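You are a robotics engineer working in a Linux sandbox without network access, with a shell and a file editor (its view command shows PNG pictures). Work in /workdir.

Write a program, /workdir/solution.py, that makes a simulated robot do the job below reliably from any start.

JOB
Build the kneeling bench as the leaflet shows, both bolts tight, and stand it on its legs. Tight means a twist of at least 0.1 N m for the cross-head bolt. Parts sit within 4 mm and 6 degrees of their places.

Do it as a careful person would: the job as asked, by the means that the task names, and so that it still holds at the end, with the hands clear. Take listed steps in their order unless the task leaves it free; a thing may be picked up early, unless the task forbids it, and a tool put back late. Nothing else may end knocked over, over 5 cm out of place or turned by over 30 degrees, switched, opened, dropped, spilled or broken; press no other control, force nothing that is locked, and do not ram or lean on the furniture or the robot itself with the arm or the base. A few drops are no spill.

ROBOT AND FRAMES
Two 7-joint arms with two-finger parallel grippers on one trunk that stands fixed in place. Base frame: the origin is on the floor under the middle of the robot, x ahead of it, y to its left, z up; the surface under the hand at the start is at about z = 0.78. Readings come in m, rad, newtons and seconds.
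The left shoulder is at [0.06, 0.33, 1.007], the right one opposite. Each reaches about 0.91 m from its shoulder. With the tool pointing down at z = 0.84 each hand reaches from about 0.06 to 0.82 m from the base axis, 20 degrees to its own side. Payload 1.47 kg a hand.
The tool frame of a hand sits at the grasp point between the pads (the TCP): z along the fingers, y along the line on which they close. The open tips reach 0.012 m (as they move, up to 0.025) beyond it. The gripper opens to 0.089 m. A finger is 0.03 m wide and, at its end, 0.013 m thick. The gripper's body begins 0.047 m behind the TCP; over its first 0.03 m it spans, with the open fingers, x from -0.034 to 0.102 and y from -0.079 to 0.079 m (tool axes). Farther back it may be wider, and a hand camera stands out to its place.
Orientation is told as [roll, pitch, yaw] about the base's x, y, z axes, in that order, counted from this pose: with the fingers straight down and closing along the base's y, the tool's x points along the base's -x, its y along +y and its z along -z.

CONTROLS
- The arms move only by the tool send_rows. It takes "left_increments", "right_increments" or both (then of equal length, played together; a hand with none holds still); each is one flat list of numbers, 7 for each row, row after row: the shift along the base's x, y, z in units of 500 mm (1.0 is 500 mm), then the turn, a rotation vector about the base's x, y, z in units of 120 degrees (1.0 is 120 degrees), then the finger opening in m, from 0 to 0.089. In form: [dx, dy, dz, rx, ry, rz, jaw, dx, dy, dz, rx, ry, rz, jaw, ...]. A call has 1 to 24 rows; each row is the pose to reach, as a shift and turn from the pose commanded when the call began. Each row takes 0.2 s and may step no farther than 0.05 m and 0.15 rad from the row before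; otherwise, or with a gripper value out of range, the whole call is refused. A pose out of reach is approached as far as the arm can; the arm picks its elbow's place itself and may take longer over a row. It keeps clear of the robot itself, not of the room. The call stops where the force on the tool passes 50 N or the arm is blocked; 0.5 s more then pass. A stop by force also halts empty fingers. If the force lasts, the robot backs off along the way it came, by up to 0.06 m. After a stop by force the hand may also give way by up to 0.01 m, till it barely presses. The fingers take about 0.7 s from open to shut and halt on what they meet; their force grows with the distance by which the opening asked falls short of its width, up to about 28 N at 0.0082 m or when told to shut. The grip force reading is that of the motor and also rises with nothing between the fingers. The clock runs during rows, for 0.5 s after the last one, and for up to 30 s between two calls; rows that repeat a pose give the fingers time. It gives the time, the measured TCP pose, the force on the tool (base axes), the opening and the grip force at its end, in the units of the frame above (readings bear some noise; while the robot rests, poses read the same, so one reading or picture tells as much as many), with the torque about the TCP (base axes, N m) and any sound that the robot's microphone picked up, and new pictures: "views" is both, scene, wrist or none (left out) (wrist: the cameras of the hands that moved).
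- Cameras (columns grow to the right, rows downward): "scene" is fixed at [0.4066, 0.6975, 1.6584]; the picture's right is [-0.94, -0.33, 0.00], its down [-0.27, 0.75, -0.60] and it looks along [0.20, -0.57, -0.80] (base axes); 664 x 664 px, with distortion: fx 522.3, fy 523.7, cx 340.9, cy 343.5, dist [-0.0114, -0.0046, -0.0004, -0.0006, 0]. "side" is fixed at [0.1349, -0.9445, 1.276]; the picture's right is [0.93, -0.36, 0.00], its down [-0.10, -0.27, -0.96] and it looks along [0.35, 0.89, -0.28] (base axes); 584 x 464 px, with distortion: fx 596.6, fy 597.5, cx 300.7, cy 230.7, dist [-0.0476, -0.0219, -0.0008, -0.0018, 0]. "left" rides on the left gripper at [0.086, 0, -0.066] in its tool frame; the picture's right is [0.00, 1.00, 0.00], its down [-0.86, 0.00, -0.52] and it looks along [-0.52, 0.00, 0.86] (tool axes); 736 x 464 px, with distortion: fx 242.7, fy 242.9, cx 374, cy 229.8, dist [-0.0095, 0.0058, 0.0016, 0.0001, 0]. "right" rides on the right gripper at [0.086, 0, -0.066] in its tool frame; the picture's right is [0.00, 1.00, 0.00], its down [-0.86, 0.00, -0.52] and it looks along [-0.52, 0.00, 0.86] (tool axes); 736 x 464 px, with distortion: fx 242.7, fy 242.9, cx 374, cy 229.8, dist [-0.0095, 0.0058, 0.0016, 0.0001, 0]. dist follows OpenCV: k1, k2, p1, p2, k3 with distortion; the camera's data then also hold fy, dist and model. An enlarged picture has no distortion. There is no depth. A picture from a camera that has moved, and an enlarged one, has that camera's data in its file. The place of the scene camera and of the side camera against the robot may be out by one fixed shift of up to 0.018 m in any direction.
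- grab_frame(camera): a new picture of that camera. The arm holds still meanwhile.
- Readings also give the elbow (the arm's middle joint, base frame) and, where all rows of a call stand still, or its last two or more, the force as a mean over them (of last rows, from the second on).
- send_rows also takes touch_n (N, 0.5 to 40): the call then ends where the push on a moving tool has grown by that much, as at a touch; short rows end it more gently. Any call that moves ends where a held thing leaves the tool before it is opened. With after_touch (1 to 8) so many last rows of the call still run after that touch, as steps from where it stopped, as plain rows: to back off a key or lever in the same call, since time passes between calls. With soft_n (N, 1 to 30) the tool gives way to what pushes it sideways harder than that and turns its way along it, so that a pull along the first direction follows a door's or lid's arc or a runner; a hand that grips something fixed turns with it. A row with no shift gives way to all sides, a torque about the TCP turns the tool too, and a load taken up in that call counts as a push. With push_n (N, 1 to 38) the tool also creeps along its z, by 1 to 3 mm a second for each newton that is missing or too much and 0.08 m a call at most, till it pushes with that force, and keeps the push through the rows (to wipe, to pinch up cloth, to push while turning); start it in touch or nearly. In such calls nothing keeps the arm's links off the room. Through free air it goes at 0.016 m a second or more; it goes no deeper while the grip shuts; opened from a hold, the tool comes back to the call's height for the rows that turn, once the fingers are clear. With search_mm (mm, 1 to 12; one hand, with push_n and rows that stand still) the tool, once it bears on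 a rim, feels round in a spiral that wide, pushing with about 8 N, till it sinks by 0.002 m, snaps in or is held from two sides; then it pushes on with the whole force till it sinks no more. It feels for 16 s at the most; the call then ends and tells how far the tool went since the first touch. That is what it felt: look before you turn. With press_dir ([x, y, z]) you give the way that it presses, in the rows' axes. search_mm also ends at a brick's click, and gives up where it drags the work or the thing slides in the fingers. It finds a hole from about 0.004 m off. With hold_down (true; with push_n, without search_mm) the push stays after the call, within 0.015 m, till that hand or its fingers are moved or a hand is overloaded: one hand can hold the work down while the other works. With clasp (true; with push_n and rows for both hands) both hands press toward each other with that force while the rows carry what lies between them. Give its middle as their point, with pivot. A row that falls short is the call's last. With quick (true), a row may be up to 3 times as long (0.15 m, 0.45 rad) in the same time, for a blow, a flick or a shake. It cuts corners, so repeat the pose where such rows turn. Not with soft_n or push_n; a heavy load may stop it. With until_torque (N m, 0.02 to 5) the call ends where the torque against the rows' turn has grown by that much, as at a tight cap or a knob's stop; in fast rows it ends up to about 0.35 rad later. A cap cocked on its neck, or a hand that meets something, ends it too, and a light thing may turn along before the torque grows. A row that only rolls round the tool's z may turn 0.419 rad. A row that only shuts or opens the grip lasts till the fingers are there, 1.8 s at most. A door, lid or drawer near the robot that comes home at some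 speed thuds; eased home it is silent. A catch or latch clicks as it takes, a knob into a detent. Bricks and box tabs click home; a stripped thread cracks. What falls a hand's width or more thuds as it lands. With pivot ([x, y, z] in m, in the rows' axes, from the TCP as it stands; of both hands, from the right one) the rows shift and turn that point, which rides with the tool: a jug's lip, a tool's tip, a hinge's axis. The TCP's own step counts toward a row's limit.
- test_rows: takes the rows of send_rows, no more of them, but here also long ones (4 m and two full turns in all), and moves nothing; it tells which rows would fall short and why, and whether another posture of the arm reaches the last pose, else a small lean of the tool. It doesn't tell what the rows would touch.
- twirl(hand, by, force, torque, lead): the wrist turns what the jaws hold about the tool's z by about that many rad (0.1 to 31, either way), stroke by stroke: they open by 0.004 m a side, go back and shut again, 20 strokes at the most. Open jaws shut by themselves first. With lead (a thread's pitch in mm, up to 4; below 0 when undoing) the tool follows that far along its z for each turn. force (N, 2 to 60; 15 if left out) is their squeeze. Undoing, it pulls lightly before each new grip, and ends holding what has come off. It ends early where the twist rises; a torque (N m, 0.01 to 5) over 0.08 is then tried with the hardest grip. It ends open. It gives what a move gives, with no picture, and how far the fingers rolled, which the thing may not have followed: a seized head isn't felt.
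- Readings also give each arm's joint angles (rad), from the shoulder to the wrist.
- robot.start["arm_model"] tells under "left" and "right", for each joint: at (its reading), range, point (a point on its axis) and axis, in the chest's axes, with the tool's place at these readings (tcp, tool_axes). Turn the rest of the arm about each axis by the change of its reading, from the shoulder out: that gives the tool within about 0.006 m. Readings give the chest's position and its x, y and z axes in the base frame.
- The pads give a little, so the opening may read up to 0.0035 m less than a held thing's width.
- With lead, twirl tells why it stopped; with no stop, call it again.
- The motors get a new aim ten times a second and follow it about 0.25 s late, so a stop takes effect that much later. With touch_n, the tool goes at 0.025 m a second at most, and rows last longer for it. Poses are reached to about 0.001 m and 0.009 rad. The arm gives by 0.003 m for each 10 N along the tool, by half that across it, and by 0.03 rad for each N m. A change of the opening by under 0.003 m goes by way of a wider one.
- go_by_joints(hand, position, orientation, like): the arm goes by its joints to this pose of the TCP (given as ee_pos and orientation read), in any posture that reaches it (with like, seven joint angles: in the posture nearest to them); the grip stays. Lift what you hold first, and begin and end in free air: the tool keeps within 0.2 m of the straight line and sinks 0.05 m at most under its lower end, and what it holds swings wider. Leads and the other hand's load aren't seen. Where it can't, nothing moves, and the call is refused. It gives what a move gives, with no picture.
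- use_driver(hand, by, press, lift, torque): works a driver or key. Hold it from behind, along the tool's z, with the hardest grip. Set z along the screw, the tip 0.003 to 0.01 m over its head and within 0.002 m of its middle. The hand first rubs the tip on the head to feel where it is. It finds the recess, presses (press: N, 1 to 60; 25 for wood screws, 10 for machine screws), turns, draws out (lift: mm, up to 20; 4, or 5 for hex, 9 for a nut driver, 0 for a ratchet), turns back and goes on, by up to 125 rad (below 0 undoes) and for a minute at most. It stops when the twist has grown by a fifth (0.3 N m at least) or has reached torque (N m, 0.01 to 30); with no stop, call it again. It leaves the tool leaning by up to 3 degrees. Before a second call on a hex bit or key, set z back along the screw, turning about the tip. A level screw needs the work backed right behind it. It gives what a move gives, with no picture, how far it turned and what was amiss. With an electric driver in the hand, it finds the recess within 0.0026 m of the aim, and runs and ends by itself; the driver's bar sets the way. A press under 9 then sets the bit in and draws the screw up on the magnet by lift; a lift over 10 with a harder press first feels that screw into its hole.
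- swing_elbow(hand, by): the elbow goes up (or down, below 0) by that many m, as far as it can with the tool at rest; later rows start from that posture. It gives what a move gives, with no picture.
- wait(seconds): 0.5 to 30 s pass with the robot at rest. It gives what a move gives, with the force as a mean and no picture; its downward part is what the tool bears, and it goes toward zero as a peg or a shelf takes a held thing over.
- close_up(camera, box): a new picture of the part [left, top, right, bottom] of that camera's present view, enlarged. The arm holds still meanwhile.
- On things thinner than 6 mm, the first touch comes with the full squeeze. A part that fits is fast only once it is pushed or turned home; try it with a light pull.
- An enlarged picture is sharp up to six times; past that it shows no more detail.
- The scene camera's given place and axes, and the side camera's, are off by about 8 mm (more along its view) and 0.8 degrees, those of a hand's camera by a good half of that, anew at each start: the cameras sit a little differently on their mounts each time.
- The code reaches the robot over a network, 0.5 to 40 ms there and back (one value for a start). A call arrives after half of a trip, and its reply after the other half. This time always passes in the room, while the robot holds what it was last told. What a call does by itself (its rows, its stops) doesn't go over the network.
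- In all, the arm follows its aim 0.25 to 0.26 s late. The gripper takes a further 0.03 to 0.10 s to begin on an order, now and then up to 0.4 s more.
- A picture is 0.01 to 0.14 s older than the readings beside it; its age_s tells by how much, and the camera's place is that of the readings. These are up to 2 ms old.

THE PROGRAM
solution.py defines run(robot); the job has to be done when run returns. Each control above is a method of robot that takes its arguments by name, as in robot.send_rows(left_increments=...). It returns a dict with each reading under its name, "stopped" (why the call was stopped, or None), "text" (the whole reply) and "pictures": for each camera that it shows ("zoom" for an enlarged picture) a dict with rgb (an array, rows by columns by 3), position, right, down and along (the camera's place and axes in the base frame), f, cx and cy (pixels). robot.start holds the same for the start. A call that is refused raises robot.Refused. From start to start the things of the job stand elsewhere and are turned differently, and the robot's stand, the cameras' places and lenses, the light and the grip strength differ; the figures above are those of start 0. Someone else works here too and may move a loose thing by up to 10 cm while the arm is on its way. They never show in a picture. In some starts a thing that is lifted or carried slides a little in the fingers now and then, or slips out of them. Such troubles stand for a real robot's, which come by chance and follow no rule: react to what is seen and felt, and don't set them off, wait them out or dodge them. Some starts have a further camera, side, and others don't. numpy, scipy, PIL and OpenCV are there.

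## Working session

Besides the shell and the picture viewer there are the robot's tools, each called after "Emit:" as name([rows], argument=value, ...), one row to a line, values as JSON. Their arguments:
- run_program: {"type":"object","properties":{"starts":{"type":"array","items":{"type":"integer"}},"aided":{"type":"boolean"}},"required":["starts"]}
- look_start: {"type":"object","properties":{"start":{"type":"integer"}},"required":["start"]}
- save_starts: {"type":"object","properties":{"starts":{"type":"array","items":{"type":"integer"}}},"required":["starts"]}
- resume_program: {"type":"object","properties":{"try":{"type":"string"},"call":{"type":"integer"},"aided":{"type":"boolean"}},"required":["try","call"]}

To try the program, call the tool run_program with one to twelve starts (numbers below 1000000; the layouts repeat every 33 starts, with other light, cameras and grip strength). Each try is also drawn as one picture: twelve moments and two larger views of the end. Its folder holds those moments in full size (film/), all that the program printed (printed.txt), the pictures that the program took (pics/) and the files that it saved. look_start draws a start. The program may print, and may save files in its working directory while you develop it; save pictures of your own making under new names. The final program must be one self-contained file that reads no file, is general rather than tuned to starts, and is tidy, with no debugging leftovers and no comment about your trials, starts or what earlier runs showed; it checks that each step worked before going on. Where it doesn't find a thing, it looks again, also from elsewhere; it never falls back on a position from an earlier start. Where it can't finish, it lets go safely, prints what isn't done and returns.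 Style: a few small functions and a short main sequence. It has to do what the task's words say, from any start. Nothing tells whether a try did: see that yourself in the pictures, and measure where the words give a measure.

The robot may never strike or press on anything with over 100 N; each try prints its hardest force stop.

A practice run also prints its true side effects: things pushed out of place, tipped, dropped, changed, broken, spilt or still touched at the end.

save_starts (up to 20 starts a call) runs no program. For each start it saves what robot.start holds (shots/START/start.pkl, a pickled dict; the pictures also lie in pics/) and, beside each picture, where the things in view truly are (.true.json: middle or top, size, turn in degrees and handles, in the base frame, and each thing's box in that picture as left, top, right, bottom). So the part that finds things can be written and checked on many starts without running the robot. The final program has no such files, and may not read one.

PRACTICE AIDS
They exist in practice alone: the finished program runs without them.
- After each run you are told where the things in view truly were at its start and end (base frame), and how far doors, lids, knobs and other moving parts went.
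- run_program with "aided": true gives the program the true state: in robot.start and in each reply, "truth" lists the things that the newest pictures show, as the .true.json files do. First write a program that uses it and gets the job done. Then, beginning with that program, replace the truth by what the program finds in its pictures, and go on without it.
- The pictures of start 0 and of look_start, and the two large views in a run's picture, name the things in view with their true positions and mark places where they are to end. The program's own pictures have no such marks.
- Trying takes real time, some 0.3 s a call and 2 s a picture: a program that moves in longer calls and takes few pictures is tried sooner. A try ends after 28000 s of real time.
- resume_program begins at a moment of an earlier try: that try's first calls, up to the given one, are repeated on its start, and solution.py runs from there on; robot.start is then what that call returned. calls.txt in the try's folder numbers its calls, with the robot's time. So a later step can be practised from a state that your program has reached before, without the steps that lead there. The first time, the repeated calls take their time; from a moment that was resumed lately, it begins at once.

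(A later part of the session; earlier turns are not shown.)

```bash
cd /workdir; cat src/c_robot.py src/d_plan.py
```

```text
# ---------------------------------------------------------------- the robot
# Tool axes: z along the fingers, y along their closing, x toward the hand's camera.

DOWNWARD = np.diag([-1.0, 1.0, -1.0])
MOUNT = np.array([0.0864, 0.0, -0.0661])
SHOULDERS = {"left": np.array([0.06, 0.33, 1.007]), "right": np.array([0.06, -0.33, 1.007])}
UPPER_ARM, FOREARM, WRIST_LENGTH, WRIST_OFFSET = 0.298, 0.351, 0.247, 0.076
TRUNK = np.array([box((-0.1, 0.17), (side * 0.22, side * 0.44), (0.7, 1.35)) for side in (-1, 1)])
OPEN, FINGERTIP, FINGER_HALF = 0.089, 0.0245, 0.016


def tool_down(point, yaw, lean=0.0):
    """Fingers down with the camera toward yaw; lean tips the fingers toward the camera's side."""
    return Pose(point, turn(UP * (yaw + np.pi)) @ DOWNWARD @ turn(Y * lean))


def tool_yaw(pose):
    """The camera's side of the tool, once the tool is swung straight down."""
    swing = unit(cross(pose.z, -UP)) * np.arccos(np.clip(-pose.z[2], -1, 1))
    return heading(turn(swing) @ pose.x)


@functools.lru_cache
def gripper_boxes(jaw):
    boxes = [box(0.036, 0.054, (-0.155, -0.047)), box((-0.062, -0.035), 0.019, (-0.125, -0.083)),
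             box((0.035, 0.113), 0.02, (-0.135, -0.066)), box(0.046, 0.046, (-0.3, -0.155))]
    for thick, along in ((0.013, (-0.015, FINGERTIP)), (0.026, (-0.035, -0.015)), (0.038, (-0.09, -0.033))):
        boxes += [box(FINGER_HALF, (side * jaw / 2, side * (jaw / 2 + thick)), along) for side in (-1, 1)]
    return np.array(boxes)


class View:
    """A picture and its camera."""

    def __init__(self, picture, shift=np.zeros(3), fix=np.zeros(6), in_front=np.zeros((0, 4, 3))):
        self.rgb, self.in_front = picture["rgb"], in_front
        axes = np.array([picture["right"], picture["down"], picture["along"]]).T
        self.mounted = Pose(picture["position"] - shift, Rotation.from_matrix(axes).as_matrix())
        self.f = np.array([picture["f"], picture.get("fy", picture["f"])])
        self.centre = np.array([picture["cx"], picture["cy"]])
        self.dist = picture.get("dist", np.zeros(5))
        self.size = np.array(self.rgb.shape[1::-1])
        self.adjust(fix)

    def adjust(self, fix):
        self.camera = self.mounted @ Pose(fix[:3], turn(fix[3:]))

    def pixels(self, points):
        local = (np.asarray(points) - self.camera.p) @ self.camera.R
        n = np.clip(local[..., :2] / np.maximum(local[..., 2:], 1e-6), -2.5, 2.5)
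        k1, k2, p1, p2, k3 = self.dist
        a, b = n[..., 0], n[..., 1]
        r2 = np.minimum(a * a + b * b, 4.0)
        skew = np.stack([2 * p1 * a * b + p2 * (r2 + 2 * a * a), p1 * (r2 + 2 * b * b) + 2 * p2 * a * b], -1)
        return (n * (1 + r2 * (k1 + r2 * (k2 + r2 * k3)))[..., None] + skew) * self.f + self.centre

    def colours(self):
        return np.log(cv2.GaussianBlur(self.rgb.astype(np.float32), (0, 0), 0.7) + 6)

    def table_tone(self, tone):
        """A tone's value on the table, which is the least red of the woods in the picture."""
        colours = self.colours[::4, ::4].reshape(-1, 3)
        steps = -np.diff(colours)
        wood = colours[np.all((steps > 0.15) & (steps < 0.9), axis=1)] if steps.max() > 0.15 else colours
        return np.median(wood[wood @ CHERRY <= np.median(wood @ CHERRY)] @ tone)

    def shows(self, points, blockers):
        """Which points lie in the picture, hidden neither by the gripper nor by other boxes."""
        boxes, pixels = np.concatenate([self.in_front, blockers]), self.pixels(points)
        axes = boxes[:, 1:] / np.square(boxes[:, 1:]).sum(2, keepdims=True)
        start = np.einsum("bij,bj->bi", axes, self.camera.p - boxes[:, 0])
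        step = np.tensordot(points - self.camera.p, axes, (-1, 2)) + 1e-12
        enter, leave = ((-np.sign(step) - start) / step).max(-1), ((np.sign(step) - start) / step).min(-1)
        hidden = ((enter < leave) & (enter < 0.995) & (enter > 0.02)).any(-1)
        return ~hidden & np.all((pixels >= 3) & (pixels < self.size - 4), axis=-1)

    def sample(self, image, points, outside=np.nan):
        """The image's values at a two-dimensional array of points in the room."""
        grid = self.pixels(points).astype(np.float32)
        return cv2.remap(image, grid[..., 0], grid[..., 1], cv2.INTER_LINEAR,
                         borderMode=cv2.BORDER_CONSTANT, borderValue=(outside,) * 3)


class Hand:
    """One arm with its gripper and camera."""

    def __init__(self, rig, side):
        self.rig, self.side, self.shoulder = rig, side, SHOULDERS[side]
        self.sign = 1 if side == "left" else -1
        self.jaw = self.wide = min(self.opening, OPEN)
        self.fix, self.shifts = np.zeros(6), []
        self.lens = View(rig.reading["pictures"][side])
        self.mount = Pose(MOUNT, self.pose.R.T @ self.lens.camera.R)
        self.rest = tool_down([0.3, self.sign * 0.55, 1.15], self.sign * 1.0)

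    def read(self, name):
        return np.array(self.rig.reading[f"{self.side}_{name}"])

    opening = property(lambda self: float(self.read("opening")))
    other = property(lambda self: next(hand for hand in self.rig.hands if hand is not self))
    held = property(lambda self: next((part for part in self.rig.parts if part.carrier is self), None))

    @property
    def pose(self):
        return Pose(self.read("ee_pos"), Rotation.from_euler("xyz", self.read("orientation")).as_matrix() @ DOWNWARD)

    def wrist(self, pose):
        """The wrist joint's place, counted from the shoulder."""
        arm = pose.p - WRIST_LENGTH * pose.z - self.shoulder
        return arm - WRIST_OFFSET * unit(arm - (arm @ pose.z) * pose.z)

    def roll(self, pose):
        """About the last joint's angle at a pose: 0 with the camera on the far side."""
        return wrap(tool_yaw(pose) - heading(self.wrist(pose)))

    def spare_reach(self, pose):
        """How far the wrist is from the nearer of its outer and inner limits."""
        distance = length(self.wrist(pose))
        return min(UPPER_ARM + FOREARM - distance, distance - 0.14)

    def drawn_in(self, pose, spare=0.02):
        """The pose, brought level toward the shoulder until it is in reach."""
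        while length(self.wrist(pose)) > UPPER_ARM + FOREARM - spare and length(self.wrist(pose)[:2]) > 0.1:
            pose = pose + -0.005 * unit(at_height(self.wrist(pose), 0))
        return pose

    def boxes(self, pose, jaw):
        """The room that the gripper and the forearm take up, with the elbow only half raised."""
        wrist = self.wrist(pose)
        along = (UPPER_ARM ** 2 - FOREARM ** 2 + wrist @ wrist) / (2 * length(wrist))
        elbow = along * unit(wrist) + UP * 0.5 * np.sqrt(max(UPPER_ARM ** 2 - along ** 2, 0))
        half, side = (wrist - elbow) / 2, unit(cross(wrist - elbow, UP + 1e-6))
        forearm = [self.shoulder + elbow + half, half, 0.045 * side, 0.045 * cross(unit(half), side)]
        return np.concatenate([placed(gripper_boxes(jaw), pose), [forearm]])

    def obstacles(self, without):
        """All things but those that go with this hand or a part, and the other arm if a load keeps it in place."""
        arm = [self.other.boxes(self.other.pose, self.other.opening)] if self.other.held not in (None, without) else []
        return np.concatenate([self.rig.boxes(without), *arm])

    def spin_to(self, goal):
        """The turn about the vertical to a goal that stays within the last joint's range."""
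        joint = self.sign * self.read("joint angles")[6]
        roll = joint + wrap(self.roll(self.pose) - joint)
        return self.roll(goal) - roll + wrap(heading(self.wrist(goal)) - heading(self.wrist(self.pose)))

    def rows(self, poses):
        now = self.pose
        return {f"{self.side}_increments": [
            float(value) for pose in poses for value in
            (*(pose.p - now.p) / 0.5, *turn_vector(pose.R @ now.R.T) / np.radians(120), self.jaw)]}

    def follow(self, poses, **options):
        """Play the poses; true if a touch ended them. Any other stop is trouble."""
        while poses:
            count = 1
            while count < min(24, len(poses)) and length(turn_vector(poses[count].R @ self.pose.R.T)) < 2.9:
                count += 1
            reply = self.rig.call("send_rows", **self.rows(poses[:count]), **options)
            stopped = reply["stopped"]
            if stopped and "touch_n" in options and "as much as was asked" in stopped:
                return True
            if stopped or ("out of reach" in reply["text"] and not self.pose.near(poses[count - 1], 0.008)):
                raise Trouble(f"the {self.side} arm stopped: {stopped or 'out of reach'}")
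            poses = poses[count:]
            if poses:
                poses = glide(self.pose, poses[0], 0.24)[:-1] + poses
        return False

    def move(self, goal, speed=0.1, pivot=None, **options):
        return self.follow(glide(self.pose, goal, speed, pivot=pivot), **options)

    def shift(self, offset, speed=0.1, **options):
        return self.move(self.pose + offset, speed, **options)

    def settle(self, goal, point=None):
        """Go to a nearby pose, then shift until the tool, or a point that goes with it, is where it should be."""
        arm = np.zeros(3) if point is None else goal.inv @ point
        if not self.pose.near(goal, 0.0012):
            self.move(goal, 0.06)
        error = goal @ arm - self.pose @ arm
        if np.abs(error).max() > 0.0006:
            self.shift(0.9 * error)

    def raise_elbow(self):
        line, elbow = unit(self.wrist(self.pose)), self.read("elbow") - self.shoulder
        aside = elbow - (elbow @ line) * line
        highest = length(aside) * length(line[:2])
        if aside[2] < 0.85 * highest - 0.01:
            self.rig.call("swing_elbow", hand=self.side, by=float(0.97 * highest - aside[2]))

    def grip(self, jaw):
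        self.jaw = jaw
        self.follow([self.pose])

    def look(self, points=None, margin=0.0):
        """A picture from this hand, enlarged round the points if there are any."""
        if points is None:
            picture = self.rig.robot.grab_frame(camera=self.side)["pictures"][self.side]
        else:
            self.lens.camera, size = self.pose @ self.mount, self.lens.size
            pixels = self.lens.pixels(np.atleast_2d(points))
            pad = margin * self.lens.f[0] / length(np.atleast_2d(points) - self.lens.camera.p)[:, None]
            low, high = (pixels - pad).min(0), (pixels + pad).max(0)
            half = np.clip(((high - low) / size).max(), 1 / 6, 0.98) * size / 2
            middle = np.clip((low + high) / 2, half, size - half)
            corners = [int(value) for value in (*(middle - half), *(middle + half))]
            picture = self.rig.robot.close_up(camera=self.side, box=corners)["pictures"]["zoom"]
        self.shifts.append(picture["position"] - self.pose @ MOUNT)
        return View(picture, np.median(self.shifts[-15:], axis=0), self.fix, self.boxes(self.pose, self.opening))


class Rig:
    """The robot with its latest readings, and the things that it knows of."""

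    def __init__(self, robot):
        self.robot, self.reading = robot, robot.start
        self.hands = [Hand(self, side) for side in SHOULDERS]
        self.parts = [Part(TABLE_TOP, flat(UP * TABLE))]
        self.front = self.driver_home = None
        self.tight = []

    seat = property(lambda self: self.one(SEAT))

    def call(self, name, **arguments):
        self.reading = getattr(self.robot, name)(**arguments)
        return self.reading

    def all(self, kind):
        return [part for part in self.parts if part.kind is kind]

    def one(self, kind):
        return self.all(kind)[0]

    def fitted(self, kind):
        return [part for part in self.all(kind) if part.fitted]

    def boxes(self, without=None):
        """The boxes of all things but those that go with a hand or part."""
        return np.concatenate([part.boxes for part in self.parts if not (without and part.goes_with(without))])

    def riders(self, carrier):
        """The boxes of all that goes with a hand or part, in its own frame."""
        boxes = [part.boxes for part in self.parts if part.goes_with(carrier)]
        return placed(np.concatenate(boxes or [np.zeros((0, 4, 3))]), carrier.pose.inv)


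# ---------------------------------------------------------------- choosing grips and ways

TRAVEL, CARRY = 1.05, TABLE + 0.04
Grip = namedtuple("Grip", "pose cost width jaw")
Plan = namedtuple("Plan", "cost hand grip ways")


def pinch(point, yaw, lean, width, jaw, aside=0.0, frame=Pose()):
    """A grip whose lowest fingertip corner is level with a point that lies aside in the pads."""
    tool = tool_down((0, 0, 0), yaw, lean)
    rise = FINGER_HALF * abs(np.sin(lean)) + aside * np.sin(lean)
    return Grip(frame @ (tool + (point + UP * rise - tool @ [aside, 0, FINGERTIP])), 8 * lean ** 2, width, jaw)


def strain(hand, poses, jaw, obstacles):
    """How awkward some poses are for a hand; infinite if one is out of reach or touches something."""
    reach = np.array([hand.spare_reach(pose) for pose in poses])
    roll = np.abs([hand.roll(pose) for pose in poses])
    if reach.min() < 0.005 or roll.max() > 2.7:
        return np.inf
    free = gaps(np.concatenate([hand.boxes(pose, jaw) for pose in poses]), obstacles)
    if free.min() < 0.0015:
        return np.inf
    return (0.02 / reach.min()) ** 2 + (roll.max() / 2.3) ** 4 + np.sum((0.008 / free) ** 2)


def best_ways(hand, part, grip, stations, budget=np.inf):
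    """One way (a list of the part's poses) from each station, such that a grip suits them all; after their cost."""
    others, chains = hand.obstacles(part), [(0.0, [], None)]
    for station in stations:
        longer = []
        for way in station:
            poses = [pose @ grip.pose for pose in way]
            own = strain(hand, poses, grip.jaw, others)
            yaw = hand.roll(poses[0]) + heading(hand.wrist(poses[0]))
            longer.append(min(((cost + own + (0.1 * (yaw - last) ** 2 if ways else 0), ways + [way], yaw)
                               for cost, ways, last in chains), key=first))
        chains = [chain for chain in longer if chain[0] < budget]
        if not chains:
            return np.inf, None
    return min(chains, key=first)[:2]


def choose(rig, part, grips, rise, *stations, source=None):
    """The hand and grip that serve best to take a part and then at all stations, each of which offers several ways."""
    hands, starts = rig.hands, upright_ways(part, source or part.pose, rise)
    if part.carrier and not source:
        starts = starts[:1]
        if not part.fitted:
            hands, starts = [part.carrier], [[part.pose]]
            grips = [Grip(part.local.inv, 0, part.carrier.opening, part.carrier.wide)]
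    best = Plan(np.inf, None, None, None)
    for grip, hand in itertools.product(sorted(grips, key=lambda grip: grip.cost), hands):
        if grip.cost < best.cost:
            extra, ways = best_ways(hand, part, grip, (starts, *stations), best.cost - grip.cost)
            if ways:
                best = Plan(grip.cost + extra, hand, grip, ways)
    return best


def upright_ways(part, pose, rise):
    return [[alike, alike + UP * rise / 2, alike + UP * rise] for alike in part.alike(pose)]


def crowding(rig, part, pose):
    """How close a part would come to other things in a pose; infinite if it would touch them."""
    free = gaps(placed(part.kind.boxes, pose), rig.boxes(part))
    return np.sum((0.01 / free) ** 2) if free.min() > 0.005 else np.inf


def detours():
    """Ways round things, cheapest first: extra height, a midpoint's shift, the turn's share on reaching and leaving it."""
    sides = [np.zeros(3)] + [far * flat(yaw=k * np.pi / 4).x for far in (0.08, 0.16, 0.26, 0.36) for k in range(8)]
    shares = {(0.5, 0.5): 0, (0, 0): 0.03, (1, 1): 0.03, (0, 1): 0.08}
    options = itertools.product((0, 0.015, 0.035, 0.06, 0.1, 0.14, 0.175, 0.23), sides, shares)
    return sorted(options, key=lambda option: 2.5 * option[0] + length(option[1]) + shares[option[2]])


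def route(hand, goal):
    """Poses that take a hand to a goal, in reach and clear of all things, with its load over the table."""
    rig, start = hand.rig, hand.pose
    load, obstacles = rig.riders(hand), hand.obstacles(hand)

    def room(pose):
        carried = placed(load, pose)
        free = gaps(np.concatenate([hand.boxes(pose, hand.jaw), carried]), obstacles)
        if not len(load):
            return free
        return np.r_[free, gaps(carried, TRUNK), 0.07 - (rig.front.inv @ carried[0, 0])[1]]

    if len(load):
        hanging = placed(load, start)
        floor = CARRY + start.p[2] - (hanging[:, 0, 2] - np.abs(hanging[:, 1:, 2]).sum(1)).min()
    else:
        floor = TRAVEL if length((goal.p - start.p)[:2]) > 0.12 else max(start.p[2], goal.p[2])
    at_ends = np.minimum(room(start), room(goal)) - 0.002
    spin, speed = hand.spin_to(goal), 0.12 if len(load) else 0.22
    swing = turn_vector(goal.R @ (turn(UP * spin) @ start.R).T)
    for margin, (rise, side, shares) in itertools.product((0.018, 0.008), detours()):
        over, onto = (hand.drawn_in(end.at_height(max(end.p[2], floor + rise)), 0.004) for end in (start, goal))
        middle = [hand.drawn_in(Pose((over.p + onto.p) / 2 + side, turn(share * swing) @ turn(UP * share * spin) @ start.R))
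                  for share in shares]
        stops, spins = [start, over, *middle, onto, goal], spin * np.diff([0, 0, *shares, 1, 1])
        poses = [pose for a, b, part in zip(stops, stops[1:], spins) if not a.near(b, 1e-4)
                 for pose in glide(a, b, speed, part)]
        mixed = [pose for k in (3, 1, 5, 0, 2, 4) for pose in poses[k::6]]
        if all(hand.spare_reach(pose) > 0 and np.all(room(pose) >= np.minimum(margin, at_ends)) for pose in mixed):
            return poses
    raise Trouble(f"no free way for the {hand.side} hand")


def park(hand):
    if not hand.held and not hand.pose.near(hand.rest, 0.03):
        hand.follow(route(hand, hand.rest))


def travel(hand, goal):
    """Take a hand to a goal with the other one out of the way, and its elbow up before it sets out and goes down."""
    park(hand.other)
    poses = route(hand, goal)
    summit = len(poses) - np.argmax([round(pose.p[2], 3) for pose in poses[::-1]] or [0])
    for stretch in filter(None, (poses[:summit], poses[summit:])):
        hand.raise_elbow()
        hand.follow(stretch)
```

```bash
cd /workdir; cat src/e_fit.py src/f_sight.py
```

```text
# ---------------------------------------------------------------- fitting a thing's outline to pictures

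def silhouette(view, part, motion, blockers):
    """The visible points of a part's outline and marks once it is moved, with the directions that lead out."""
    looks, pose = part.kind.looks, motion @ part.pose
    points, tangents, *faces = placed(looks.edges, pose).transpose(1, 0, 2)
    rays = unit(points - view.camera.p)
    outward = unit(cross(tangents, rays))
    outward *= np.sign((outward * (faces[0] + faces[1])).sum(1))[:, None]
    keep = (faces[0] * rays).sum(1) * (faces[1] * rays).sum(1) < 0
    points, outward = (points + looks.rounding * outward)[keep], outward[keep]
    marks, tangents, normals, _ = placed(looks.marks, pose).transpose(1, 0, 2)
    rays = unit(marks - view.camera.p)
    keep = (normals * rays).sum(1) < -0.2
    points, outward = np.r_[points, marks[keep]], np.r_[outward, unit(cross(tangents, rays))[keep]]
    keep = view.shows(points, blockers)
    return points[keep], outward[keep]


def edge_profiles(view, points, outward, reach, tone):
    """How much each place on lines across the outline looks like an edge (of a tone, if given); with the steps."""
    steps = np.maximum(reach / 44, 0.6 * length(points - view.camera.p) / view.f[0])
    lines = points[:, None] + (steps[:, None] * np.arange(-48, 49))[..., None] * outward[:, None]
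    colours = view.sample(view.colours, lines)
    drop = np.nan_to_num(ndimage.correlate1d(colours, [0.2, 0.4, 0.4, 0, -0.4, -0.4, -0.2], axis=1))
    contrast = length(drop) / 0.2
    if tone is None:
        return contrast / (0.6 + contrast), steps
    return 0.6 * (drop @ tone) / (1 + np.abs(drop @ tone)) + 0.4 * contrast / (1 + contrast), steps


@functools.lru_cache
def trial_moves(count):
    """Trial weights for so many motions: none, each motion by itself, and a fixed scatter of mixtures."""
    single = (np.linspace(-1, 1, 16)[:, None, None] * np.eye(count)).reshape(-1, count)
    scatter = np.random.default_rng(0).uniform(-1, 1, (400 * count, count))
    return np.concatenate([np.zeros((1, count)), single, scatter, scatter[::3] / 2])


def fit(rig, views, parts, motions, pivot, rounds=9, toned=False):
    """Move parts together until their outlines lie on edges in the pictures; gives the motion and its match.

    Each row of motions is the farthest shift and turn (about a pivot) to try in one direction."""
    motion, trials = Pose(), trial_moves(len(motions))
    for scale in 0.62 ** np.arange(rounds):
        score, count = np.zeros(len(trials)), 0
        for view, part in itertools.product(views, parts):
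            others = [placed(other.boxes, motion) if other in parts else other.boxes
                      for other in rig.parts[1:] if other is not part]
            points, outward = silhouette(view, part, motion, np.concatenate(others + [np.zeros((0, 4, 3))]))
            if len(points):
                slopes = scale * np.c_[outward, cross(points - motion @ pivot, outward)] @ motions.T
                tone = part.kind.looks.tone if toned else None
                table, steps = edge_profiles(view, points, outward, np.abs(slopes).sum(1), tone)
                slack = np.median(np.abs(slopes).sum(1) / steps) / 7
                table = ndimage.gaussian_filter1d(ndimage.maximum_filter1d(table, 1 + 2 * int(slack)), 0.3 + slack / 2)
                places = (trials @ (slopes / steps[:, None]).T + 48 + 97 * np.arange(len(points))).astype(np.float32)
                whole, table = places.astype(int), table.ravel()
                score += (table[whole] + (places - whole) * (table[whole + 1] - table[whole])).sum(1)
                count += len(points)
        best = np.argmax(score - 0.002 * count * scale * length(trials))
        step = scale * trials[best] @ motions
        motion = motion.turned(step[3:], motion @ pivot) + step[:3]
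    return motion, score[best] / (count + 10)


def shifts(*vectors):
    return np.c_[vectors, np.zeros((len(vectors), 3))]


def turns(*vectors):
    return np.c_[np.zeros((len(vectors), 3)), vectors]


def level_motions(reach, spin):
    return np.r_[shifts(X * reach, Y * reach), turns(UP * spin)]


def all_motions(reach, swing):
    return np.r_[shifts(*np.eye(3) * reach), turns(*np.eye(3) * swing)]


def grid(frame, half, step):
    """Points on a frame's x-y plane, with rows along x."""
    xs, ys = (np.arange(-round(h / step), round(h / step) + 1) * step for h in np.broadcast_to(half, 2))
    return frame.p + xs[:, None, None] * frame.x + ys[None, :, None] * frame.y


def edge_field(views, points, tone, blockers):
    """What the views show on a level grid: the tone, its fall and the contrast's axis (as complex numbers)."""
    field, seen = np.zeros((3, *points.shape[:2]), np.complex64), 1
    for view in views:
        colours = view.sample(view.colours, points)
        shown = view.shows(points[::3, ::3], blockers).repeat(3, 0).repeat(3, 1)
        colours[~shown[:len(points), :points.shape[1]]] = np.nan
        falls = np.gradient(cv2.GaussianBlur(colours, (5, 5), 0.9), axis=(0, 1))
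        fall = -3 * np.nan_to_num(falls[0] + 1j * falls[1])
        toned, contrast = fall @ tone, np.square(fall / 0.2).sum(2)
        excess = np.nan_to_num(colours @ tone - view.table_tone(tone))
        field += [np.clip(np.minimum(excess - 0.5, 8 - excess), 0, 1),
                  0.6 * toned / (1 + np.abs(toned)), 0.4 * contrast / (1 + np.abs(contrast))]
        seen = seen + ~np.isnan(colours[..., 0])
    return field / seen


def top_rim(part):
    """The height of the rim of a part's top face, and as complex numbers its points and their ways outward."""
    points, tangents, *faces = placed(part.kind.looks.edges, part.pose).transpose(1, 0, 2)
    keep = (faces[0][:, 2] > 0.3) != (faces[1][:, 2] > 0.3)
    outward = unit(cross(tangents, UP))
    outward *= np.sign((outward * (faces[0] + faces[1])).sum(1))[:, None]
    places = points + part.kind.looks.rounding * outward - part.middle
    return points[keep, 2].mean(), places[keep] @ [1, 1j, 0], outward[keep] @ [1, 1j, 0]


def guesses(rig, views, part, area, half, count):
    """The likeliest poses for a part, shifted and turned about the vertical within an area."""
    height, rim, outward = top_rim(part)
    step = np.clip(min(np.abs(rim).max() / 6, np.abs(rim).min() / 2), 0.0015, 0.004)
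    pad = int(np.abs(rim).max() / step) + 5
    points = grid(area.at_height(height), np.add(half, pad * step), step)
    field = edge_field(views, points, part.kind.looks.tone, rig.boxes(part)[1:])
    field = ndimage.gaussian_filter(np.array([field[0].real, *field[1:].real, *field[1:].imag]), (0, 0.8, 0.8))
    points, best, best_yaw = points[pad:-pad, pad:-pad], -1.0, 0.0

    def shifted(layers, place):
        i, j = (pad + round(value / step) for value in (place.real, place.imag))
        return layers[..., i:i + points.shape[0], j:j + points.shape[1]]

    for yaw in np.arange(-np.pi / 2, np.pi / 2, 1.5 / (pad - 2)) if np.ptp(np.abs(rim)) > step else [0]:
        spin, score = np.exp(1j * (yaw - heading(area.x))), 0
        for way in np.unique(np.round(outward, 1)):
            ways = np.array([way * spin, (way * spin) ** 2])
            response = np.tensordot(np.float32([*ways.real, *ways.imag]), field[1:], 1)
            score = score + sum(shifted(response, place * spin) for place in rim[np.round(outward, 1) == way])
        inside, outside = (np.mean([shifted(field[0], place * spin) for place in places[::3]], axis=0)
                           for places in (0.6 * rim, rim + 3 * step * outward))
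        score *= np.maximum(inside - 0.7 * outside, 0)
        best, best_yaw = np.maximum(best, score), np.where(score > best, yaw, best_yaw)
    peaks = np.argwhere(best == ndimage.maximum_filter(best, 7))
    peaks = sorted(map(tuple, peaks), key=lambda peak: -best[peak])[:count]
    return [(best[peak] / len(rim), part.pose.turned(UP * best_yaw[peak], part.middle) + at_height(points[peak] - part.middle, 0))
            for peak in peaks]


def refit(rig, views, part, motions, rounds=9, toned=False):
    """Fit a part, with all that rides on it, and leave it there; gives the match."""
    group = [part] + [other for other in rig.parts if other.carrier is part and other.kind is not BIT]
    motion, match = fit(rig, views, group, motions, part.middle, rounds, toned)
    part.put(motion @ part.pose, part.carrier)
    return match


def likeliest(rig, views, part, poses, motions):
    """Fit a part from each of some poses and leave it in the best; gives the match and that pose's number."""
    fits = []
    for number, pose in enumerate(poses):
        part.put(pose, part.carrier)
        fits.append((refit(rig, views, part, motions), number, part.pose))
    match, number, pose = max(fits, key=first)
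    part.put(pose, part.carrier)
    return match, number


def revise(rig, views, part, fine, coarse, pivot):
    """Fit a part by fine motions, and by coarse ones too where that matches clearly better; gives match and choice."""
    motion, match = fit(rig, views, [part], fine, pivot)
    part.put(motion @ part.pose, part.carrier)
    motion, wider = fit(rig, views, [part], coarse, pivot, 12)
    if wider > match + 0.02:
        part.put(motion @ part.pose, part.carrier)
    return max(match, wider), wider > match + 0.02


def search(rig, views, part, rests, area, half):
    """Put a part where the views show it best, resting in one of some ways within an area; true if it is there."""
    found = [(0.0, part.pose)]
    others = np.concatenate([other.boxes for other in rig.parts if other.kind.looks and not other.goes_with(part)]
                            + [np.zeros((0, 4, 3))])
    for rest in rests:
        part.put(rest)
        for score, guess in guesses(rig, views, part, area, half, 5):
            for yaw in (0, np.pi) if part.kind.turns % 2 or abs(rest.z[2]) < 0.5 else (0,):
                part.put(guess.turned(UP * yaw, guess @ part.kind.boxes[0][0]))
                match = refit(rig, views, part, level_motions(0.01, 0.012 / part.size), 5, toned=True)
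                if np.all(gaps(part.boxes, others) > -0.006):
                    found.append((match * np.cbrt(score), part.pose))
    part.put(max(found, key=first)[1])
    match = refit(rig, views, part, level_motions(0.005, 0.008 / part.size), toned=True)
    return len(found) > 1 and match > part.kind.looks.least

# ---------------------------------------------------------------- finding things

CELL = 0.0002


def ring_mean(image, outer, inner=0.0):
    """For each cell of a patch, the mean over a ring round it."""
    n = int(outer / CELL) + 2
    r = np.hypot(*np.mgrid[-n:n + 1, -n:n + 1])
    weights = np.clip(outer / CELL - r + 0.5, 0, 1) * (np.clip(r - inner / CELL + 0.5, 0, 1) if inner else 1)
    return cv2.filter2D(image, -1, (weights / weights.sum()).astype(np.float32))


def peak(score, near):
    """The point, to a fraction of a cell, at which a patch round a point has its greatest value; and that value."""
    i, j = np.unravel_index(np.argmax(score[1:-1, 1:-1]), np.array(score.shape) - 2)
    fine = [0.5 * (a - c) / min(a - 2 * b + c, -1e-9) for a, b, c in (score[i:i + 3, j + 1], score[i + 1, j:j + 3])]
    cells = np.array([i, j]) + 1 + np.clip(fine, -1, 1) - (np.array(score.shape) - 1) / 2
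    return near + [*(cells * CELL), 0], score[i + 1, j + 1]


def find_insert(view, near, reach):
    """A brass ring round a dark hole, within reach of a point; gives the point and the match."""
    patch = np.nan_to_num(view.sample(view.rgb.astype(np.float32), grid(flat(near), reach + 0.011, CELL)))
    light = np.log(patch.sum(2) + 30)
    yellow = (patch[..., 1] - patch[..., 2]) / (patch[..., 0] + 20)
    ring = ring_mean(yellow, 0.0064, 0.0048) - ring_mean(yellow, 0.0080, 0.0064)
    dark = ring_mean(light, 0.0062, 0.0042) - ring_mean(light, 0.0027)
    return peak(ring * np.clip(dark, 0, 0.6) / 0.6, near)


def find_head(view, near):
    """The bright steel rim of a bolt's head close to a point; gives the point and the match."""
    steel = view.sample(view.colours, grid(flat(near), 0.016, CELL)) @ np.float32([-1, 0, 2])
    steel = np.nan_to_num(steel, nan=np.median(np.nan_to_num(steel)))
    return peak(ring_mean(steel, 0.0051, 0.0036) - ring_mean(steel, 0.0067, 0.0051), near)


def meeting(sightings):
    """The point nearest to all the rays, each given by a view and a point that lies on it."""
    rays = [(np.eye(3) - np.outer(*[unit(point - view.camera.p)] * 2), point) for view, point in sightings]
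    return np.linalg.solve(sum(across for across, _ in rays), sum(across @ point for across, point in rays))


def look_down(rig, point):
    """A wide and an enlarged picture of the table round a point, by the hand that has a load or else the nearer one."""
    hand = min(rig.hands, key=lambda hand: length(point - hand.shoulder) - bool(hand.held))
    tool = tool_down(at_height(point, 1.15), heading(point - hand.shoulder), 0.54)
    if hand.held:
        tool = Pose(at_height(point, 1.19), hand.pose.R)
    tool = hand.drawn_in(tool + -0.04 * at_height(tool.x, 0), 0.03)
    if strain(hand, [tool], hand.jaw, hand.obstacles(hand)) < np.inf:
        travel(hand, tool)
    return [hand.look(), hand.look(at_height(point, TABLE) + 0.04 * unit(at_height(hand.pose.x, 0)), 0.2)]


def find(rig, views, part, rests, area, half):
    """Search an area for a part, with more pictures from other places for as long as it does not show."""
    for spot in ((0, 0), (0.5, 0.3), (-0.5, 0.3), (0.4, -0.4), (-0.4, -0.4), None):
        if search(rig, views, part, rests, area, half):
            return
        if spot:
            views += look_down(rig, area @ [*np.multiply(spot, half), 0])
    raise Trouble(f"the {part.kind.name} is not to be seen")


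def see_inserts(hand, reach):
    """The view, the place on the seat and the point in the room of each insert that the hand sees."""
    seat, seen = hand.rig.seat, []
    for insert in INSERTS:
        view = hand.look(seat.pose @ insert, 0.025)
        point, match = find_insert(view, seat.pose @ insert, reach)
        blockers = np.concatenate([part.boxes for part in hand.rig.parts if part is not seat])
        if match > 0.03 and view.shows(point + 0.008 * np.array([X, -X, Y, -Y]), blockers).all():
            seen.append((view, insert, point))
    return seen


def calibrate(hand):
    """Find how the hand's camera sits on its mount, and the seat, from several views of the two inserts."""
    seat, seen = hand.rig.seat, []

    def errors(x):
        pose = flat([x[6], x[7], SEAT_TOP + x[9]], x[8])
        for view, _, _ in seen:
            view.adjust(x[:6])
        misses = [1000 * (view.pixels(pose @ insert) - pixel) / view.f for view, insert, pixel in seen]
        return np.r_[np.ravel(misses), 1500 * x[9], 100 * x[:3], 70 * x[3:6]]

    for along, height, yaw in ((0.15, 0.27, 0), (-0.15, 0.27, 0), (0, 0.25, -1.3 * hand.sign),
                               (0, 0.05, -1.35), (0, 0.05, 1.35)):
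        pose = tool_down(seat.pose @ [along * hand.sign, 0, height], heading(-seat.pose.y) + yaw)
        if height < 0.1 and strain(hand, [pose], OPEN, hand.rig.boxes()) == np.inf:
            continue
        travel(hand, hand.drawn_in(pose))
        seen += [(view, insert, view.pixels(point)) for view, insert, point in see_inserts(hand, 0.015)]
        if len(seen) < 2:
            raise Trouble("the seat's inserts are not to be seen")
        start = np.r_[hand.fix, seat.pose.p[:2], heading(seat.pose.x), 0]
        result = least_squares(errors, start, x_scale=0.001, loss="soft_l1", f_scale=2.0)
        hand.fix = result.x[:6]
        seat.put(flat([*result.x[6:8], SEAT_TOP], result.x[8]))


def find_seat(rig):
    views = [hand.look() for hand in rig.hands]
    for hand in rig.hands:
        hand.move(hand.drawn_in(hand.pose.at_height(max(hand.pose.p[2], 1.1))))
    for hand in rig.hands:
        park(hand)
    seat = Part(SEAT, flat(UP * SEAT_TOP, np.pi / 2))
    find(rig, views, seat, [seat.pose], flat([0.42, 0, 0], np.pi / 2), (0.45, 0.25))
    rig.parts.append(seat)
    for hand in rig.hands[::-1]:
        calibrate(hand)
    rig.front = seat.pose


def survey(rig):
    """Find all the other things, which stand behind and beside the seat."""
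    spots = ((0.38, 0.0), (0.28, -0.2), (0.14, -0.2), (0.03, -0.12), (-0.16, -0.15))
    views = [view for spot in spots for view in look_down(rig, rig.front @ [*spot, 0])]
    for kind, height in ((MAT, TABLE), (DRIVER, DRIVER_TIP), (HAND_DRIVER, DRIVER_TIP), (LEG, LEG_FOOT), (LEG, LEG_FOOT),
                         (BAR, TABLE + 0.009), (BOLT, TABLE + 0.039), (BOLT, TABLE + 0.039)):
        part = Part(kind, flat(UP * height))
        find(rig, views, part, [part.pose], rig.front @ Pose([0.1, -0.2, 0]), (0.45, 0.32))
        rig.parts.append(part)
    left, right = sorted((leg.pose.p for leg in rig.all(LEG)), key=lambda point: -point @ rig.front.x)
    driver, manual = rig.one(DRIVER), rig.one(HAND_DRIVER).pose.p
    rig.parts += [Part(HOLDER, flat(at_height(left + 0.06 * unit(right - left), TABLE), heading(right - left))),
                  Part(TOOL_BLOCK, flat(at_height((driver.pose.p + manual) / 2, TABLE), heading(manual - driver.pose.p))),
                  Part(BIT, driver.pose)]
    rig.one(BIT).put(driver.pose, driver)
    rig.driver_home = driver.pose


# ---------------------------------------------------------------- keeping track of things

SURE = 0.57


def belongs(rig, part):
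    """Whether a part is where the leaflet puts it on the seat; for the bar, at least through one leg."""
    local = rig.seat.pose.inv @ part.pose
    if part.kind is LEG:
        foot = np.array([LEG.lead, np.negative(LEG.lead)])
        return any(length(local @ foot - foot - slot).max() < 0.007 for slot in SLOTS) and local.z[2] > 0.98
    if part.kind is BAR and abs(local.x[0]) > 0.98:
        to_legs = (SLOTS[:, 0] - local.p[0]) / local.x[0]
        return any(abs(far) < 0.19 and length((local @ (far * X) - UP * MORTISE)[1:]) < 0.009 for far in to_legs)
    return part.kind is BOLT and length(local.p - INSERTS - UP * 0.035).min() < 0.007 and local.z[2] > 0.95


def locate(rig, part, views=()):
    """Find a part that has left its place, however it has come to rest nearby."""
    part.lost, area = True, flat(part.middle, heading(rig.front.x))
    views = [*views, *(view for side in (0.07, -0.07) for view in look_down(rig, area @ (side * X)))]
    rests = [flat(yaw=heading(part.pose.x)) @ rest for rest in part.kind.rests]
    find(rig, views, part, [part.pose] + rests, area, 0.2)
    if part.kind is not SEAT:
        revise(rig, views, part, level_motions(0.003, 0.003 / part.size), all_motions(0.015, 0.02 / part.size), part.middle)
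    part.put(part.pose, rig.seat if belongs(rig, part) else None)
    part.lost = False


def sight(hand, part):
    """Check the place of a part from above its grip."""
    views = [hand.look(), hand.look(corners_of(part.boxes), 0.02)]
    spin = 0 if part.kind is BOLT and part.pose.z[2] > 0.9 else min(0.2, 0.014 / part.size)
    if refit(hand.rig, views, part, level_motions(0.012, spin), 10) < SURE:
        locate(hand.rig, part, views)


def sight_held(hand):
    """See whether the held part has slid or turned between the pads."""
    part, tool = hand.held, hand.pose
    (across, down, pitch), before, pads = part.kind.slip, part.pose, tool @ (0.012 * UP)
    views = [hand.look(), hand.look(before @ [part.kind.lead, np.multiply(part.kind.lead, (1, -1, 1))], 0.04)]
    play = np.r_[shifts(tool.y * 0.002), turns(tool.x * 0.015, tool.z * 0.015)]
    slips = np.r_[shifts(unit(cross(tool.y, before.z)) * across, before.z * down), turns(tool.y * pitch)]
    if abs(tool.y @ before.z) > 0.5:
        slips = np.r_[shifts(tool.x * across, tool.z * across), turns(tool.y * pitch)]
    match, slid = revise(hand.rig, views, part, play, np.r_[slips, play / 3], pads)
    motion = part.pose @ before.inv if slid else Pose()
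    shift, swing = motion @ pads - pads, turn_vector(motion.R) @ tool.y
    part.put(before.turned(tool.y * swing, pads) + (shift - (shift @ tool.y) * tool.y), hand)
    if match < 0.5:
        part.lost = True
        raise Trouble(f"the {part.kind.name} has turned in the fingers")


def sight_seat(hand, views, trusted=0.0):
    """Check the seat's place by its outline, and note it by its inserts where they show it off by more than a little."""
    rig, seat = hand.rig, hand.rig.seat
    before = seat.pose
    motion, match = fit(rig, views, [seat] + rig.fitted(LEG), level_motions(0.01, 0.05), seat.middle, 10)
    seat.put(motion @ before if match > SURE else before)
    seen = see_inserts(hand, 0.008)
    if match < SURE and not seen:
        return locate(rig, seat, views)
    if len(seen) == 2:
        seat.put(flat(seat.pose.p, heading(seen[1][2] - seen[0][2])))
    if seen:
        _, insert, point = min(seen, key=lambda sighting: length(sighting[2] - hand.pose.p))
        seat.put(seat.pose + (point - seat.pose @ insert))
    if seat.pose.near(before, trusted if seen else 3 * trusted):
        seat.put(before)


def inspect(hand, kind):
    """Look the work over from above: where the seat is, and whether the parts of a kind sit as they should."""
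    rig, seat = hand.rig, hand.rig.seat
    for _ in range(3):
        before = seat.pose
        travel(hand, hand.drawn_in(tool_down(before @ [0.02 * hand.sign, 0.03, 0.27], heading(-before.y), 0.25)))
        views = [hand.look(), hand.look(before @ (INSERTS + UP * 0.03), 0.03)]
        sight_seat(hand, views)
        if seat.pose.near(before, 0.012):
            break
    for part in rig.fitted(kind):
        before, play = part.pose, np.maximum(0.08 * part.kind.boxes[0][1:].sum(0), 0.003) * (1, 0.6, 1)
        poses = [before]
        if kind is LEG:
            slot = seat.pose @ Pose(min(SLOTS, key=lambda slot: length(slot - part.local.p)))
            poses = [slot, slot + UP * SLOT_DEPTH] + [slot.turned(side * 0.092 * slot.x, slot @ (-side * Y * 0.065))
                                                      for side in (-1, 1)]
        match, number = likeliest(rig, views, part, poses,
                                  np.r_[shifts(before.x * play[0], before.y * play[1]), turns(UP * 0.02)])
        if match < SURE:
            locate(rig, part, views)
        elif number or not belongs(rig, part):
            part.put(part.pose)
        elif kind is LEG:
            part.put(poses[0], seat)


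def sight_bolt(hand, bolt):
    """Three pictures from side to side give a bolt head's place, and show the driver's bit against a changing ground."""
    rig, driver, tool, views = hand.rig, hand.held, hand.pose, []
    for side in (-0.038, 0.038, 0):
        hand.move(tool + (side * tool.y - 0.012 * at_height(tool.x, 0)))
        views.append(hand.look(driver.pose.p, 0.055))
    seen = [(view, point) for view in views for point, match in [find_head(view, bolt.pose.p)] if match > 0.5]
    if len(seen) < 2:
        raise Trouble("a bolt's head is not to be seen")
    bolt.put(Pose(meeting(seen) + UP * 0.0018, bolt.pose.R), rig.seat)
    views[-1].colours = np.median([view.colours for view in views], axis=0)
    motion, match = fit(rig, views[-1:], rig.all(BIT), turns(tool.y * 0.045, tool.x * 0.02), hand.pose.p, toned=True)
    if match > 0.2:
        driver.put(motion @ driver.pose, hand)
```

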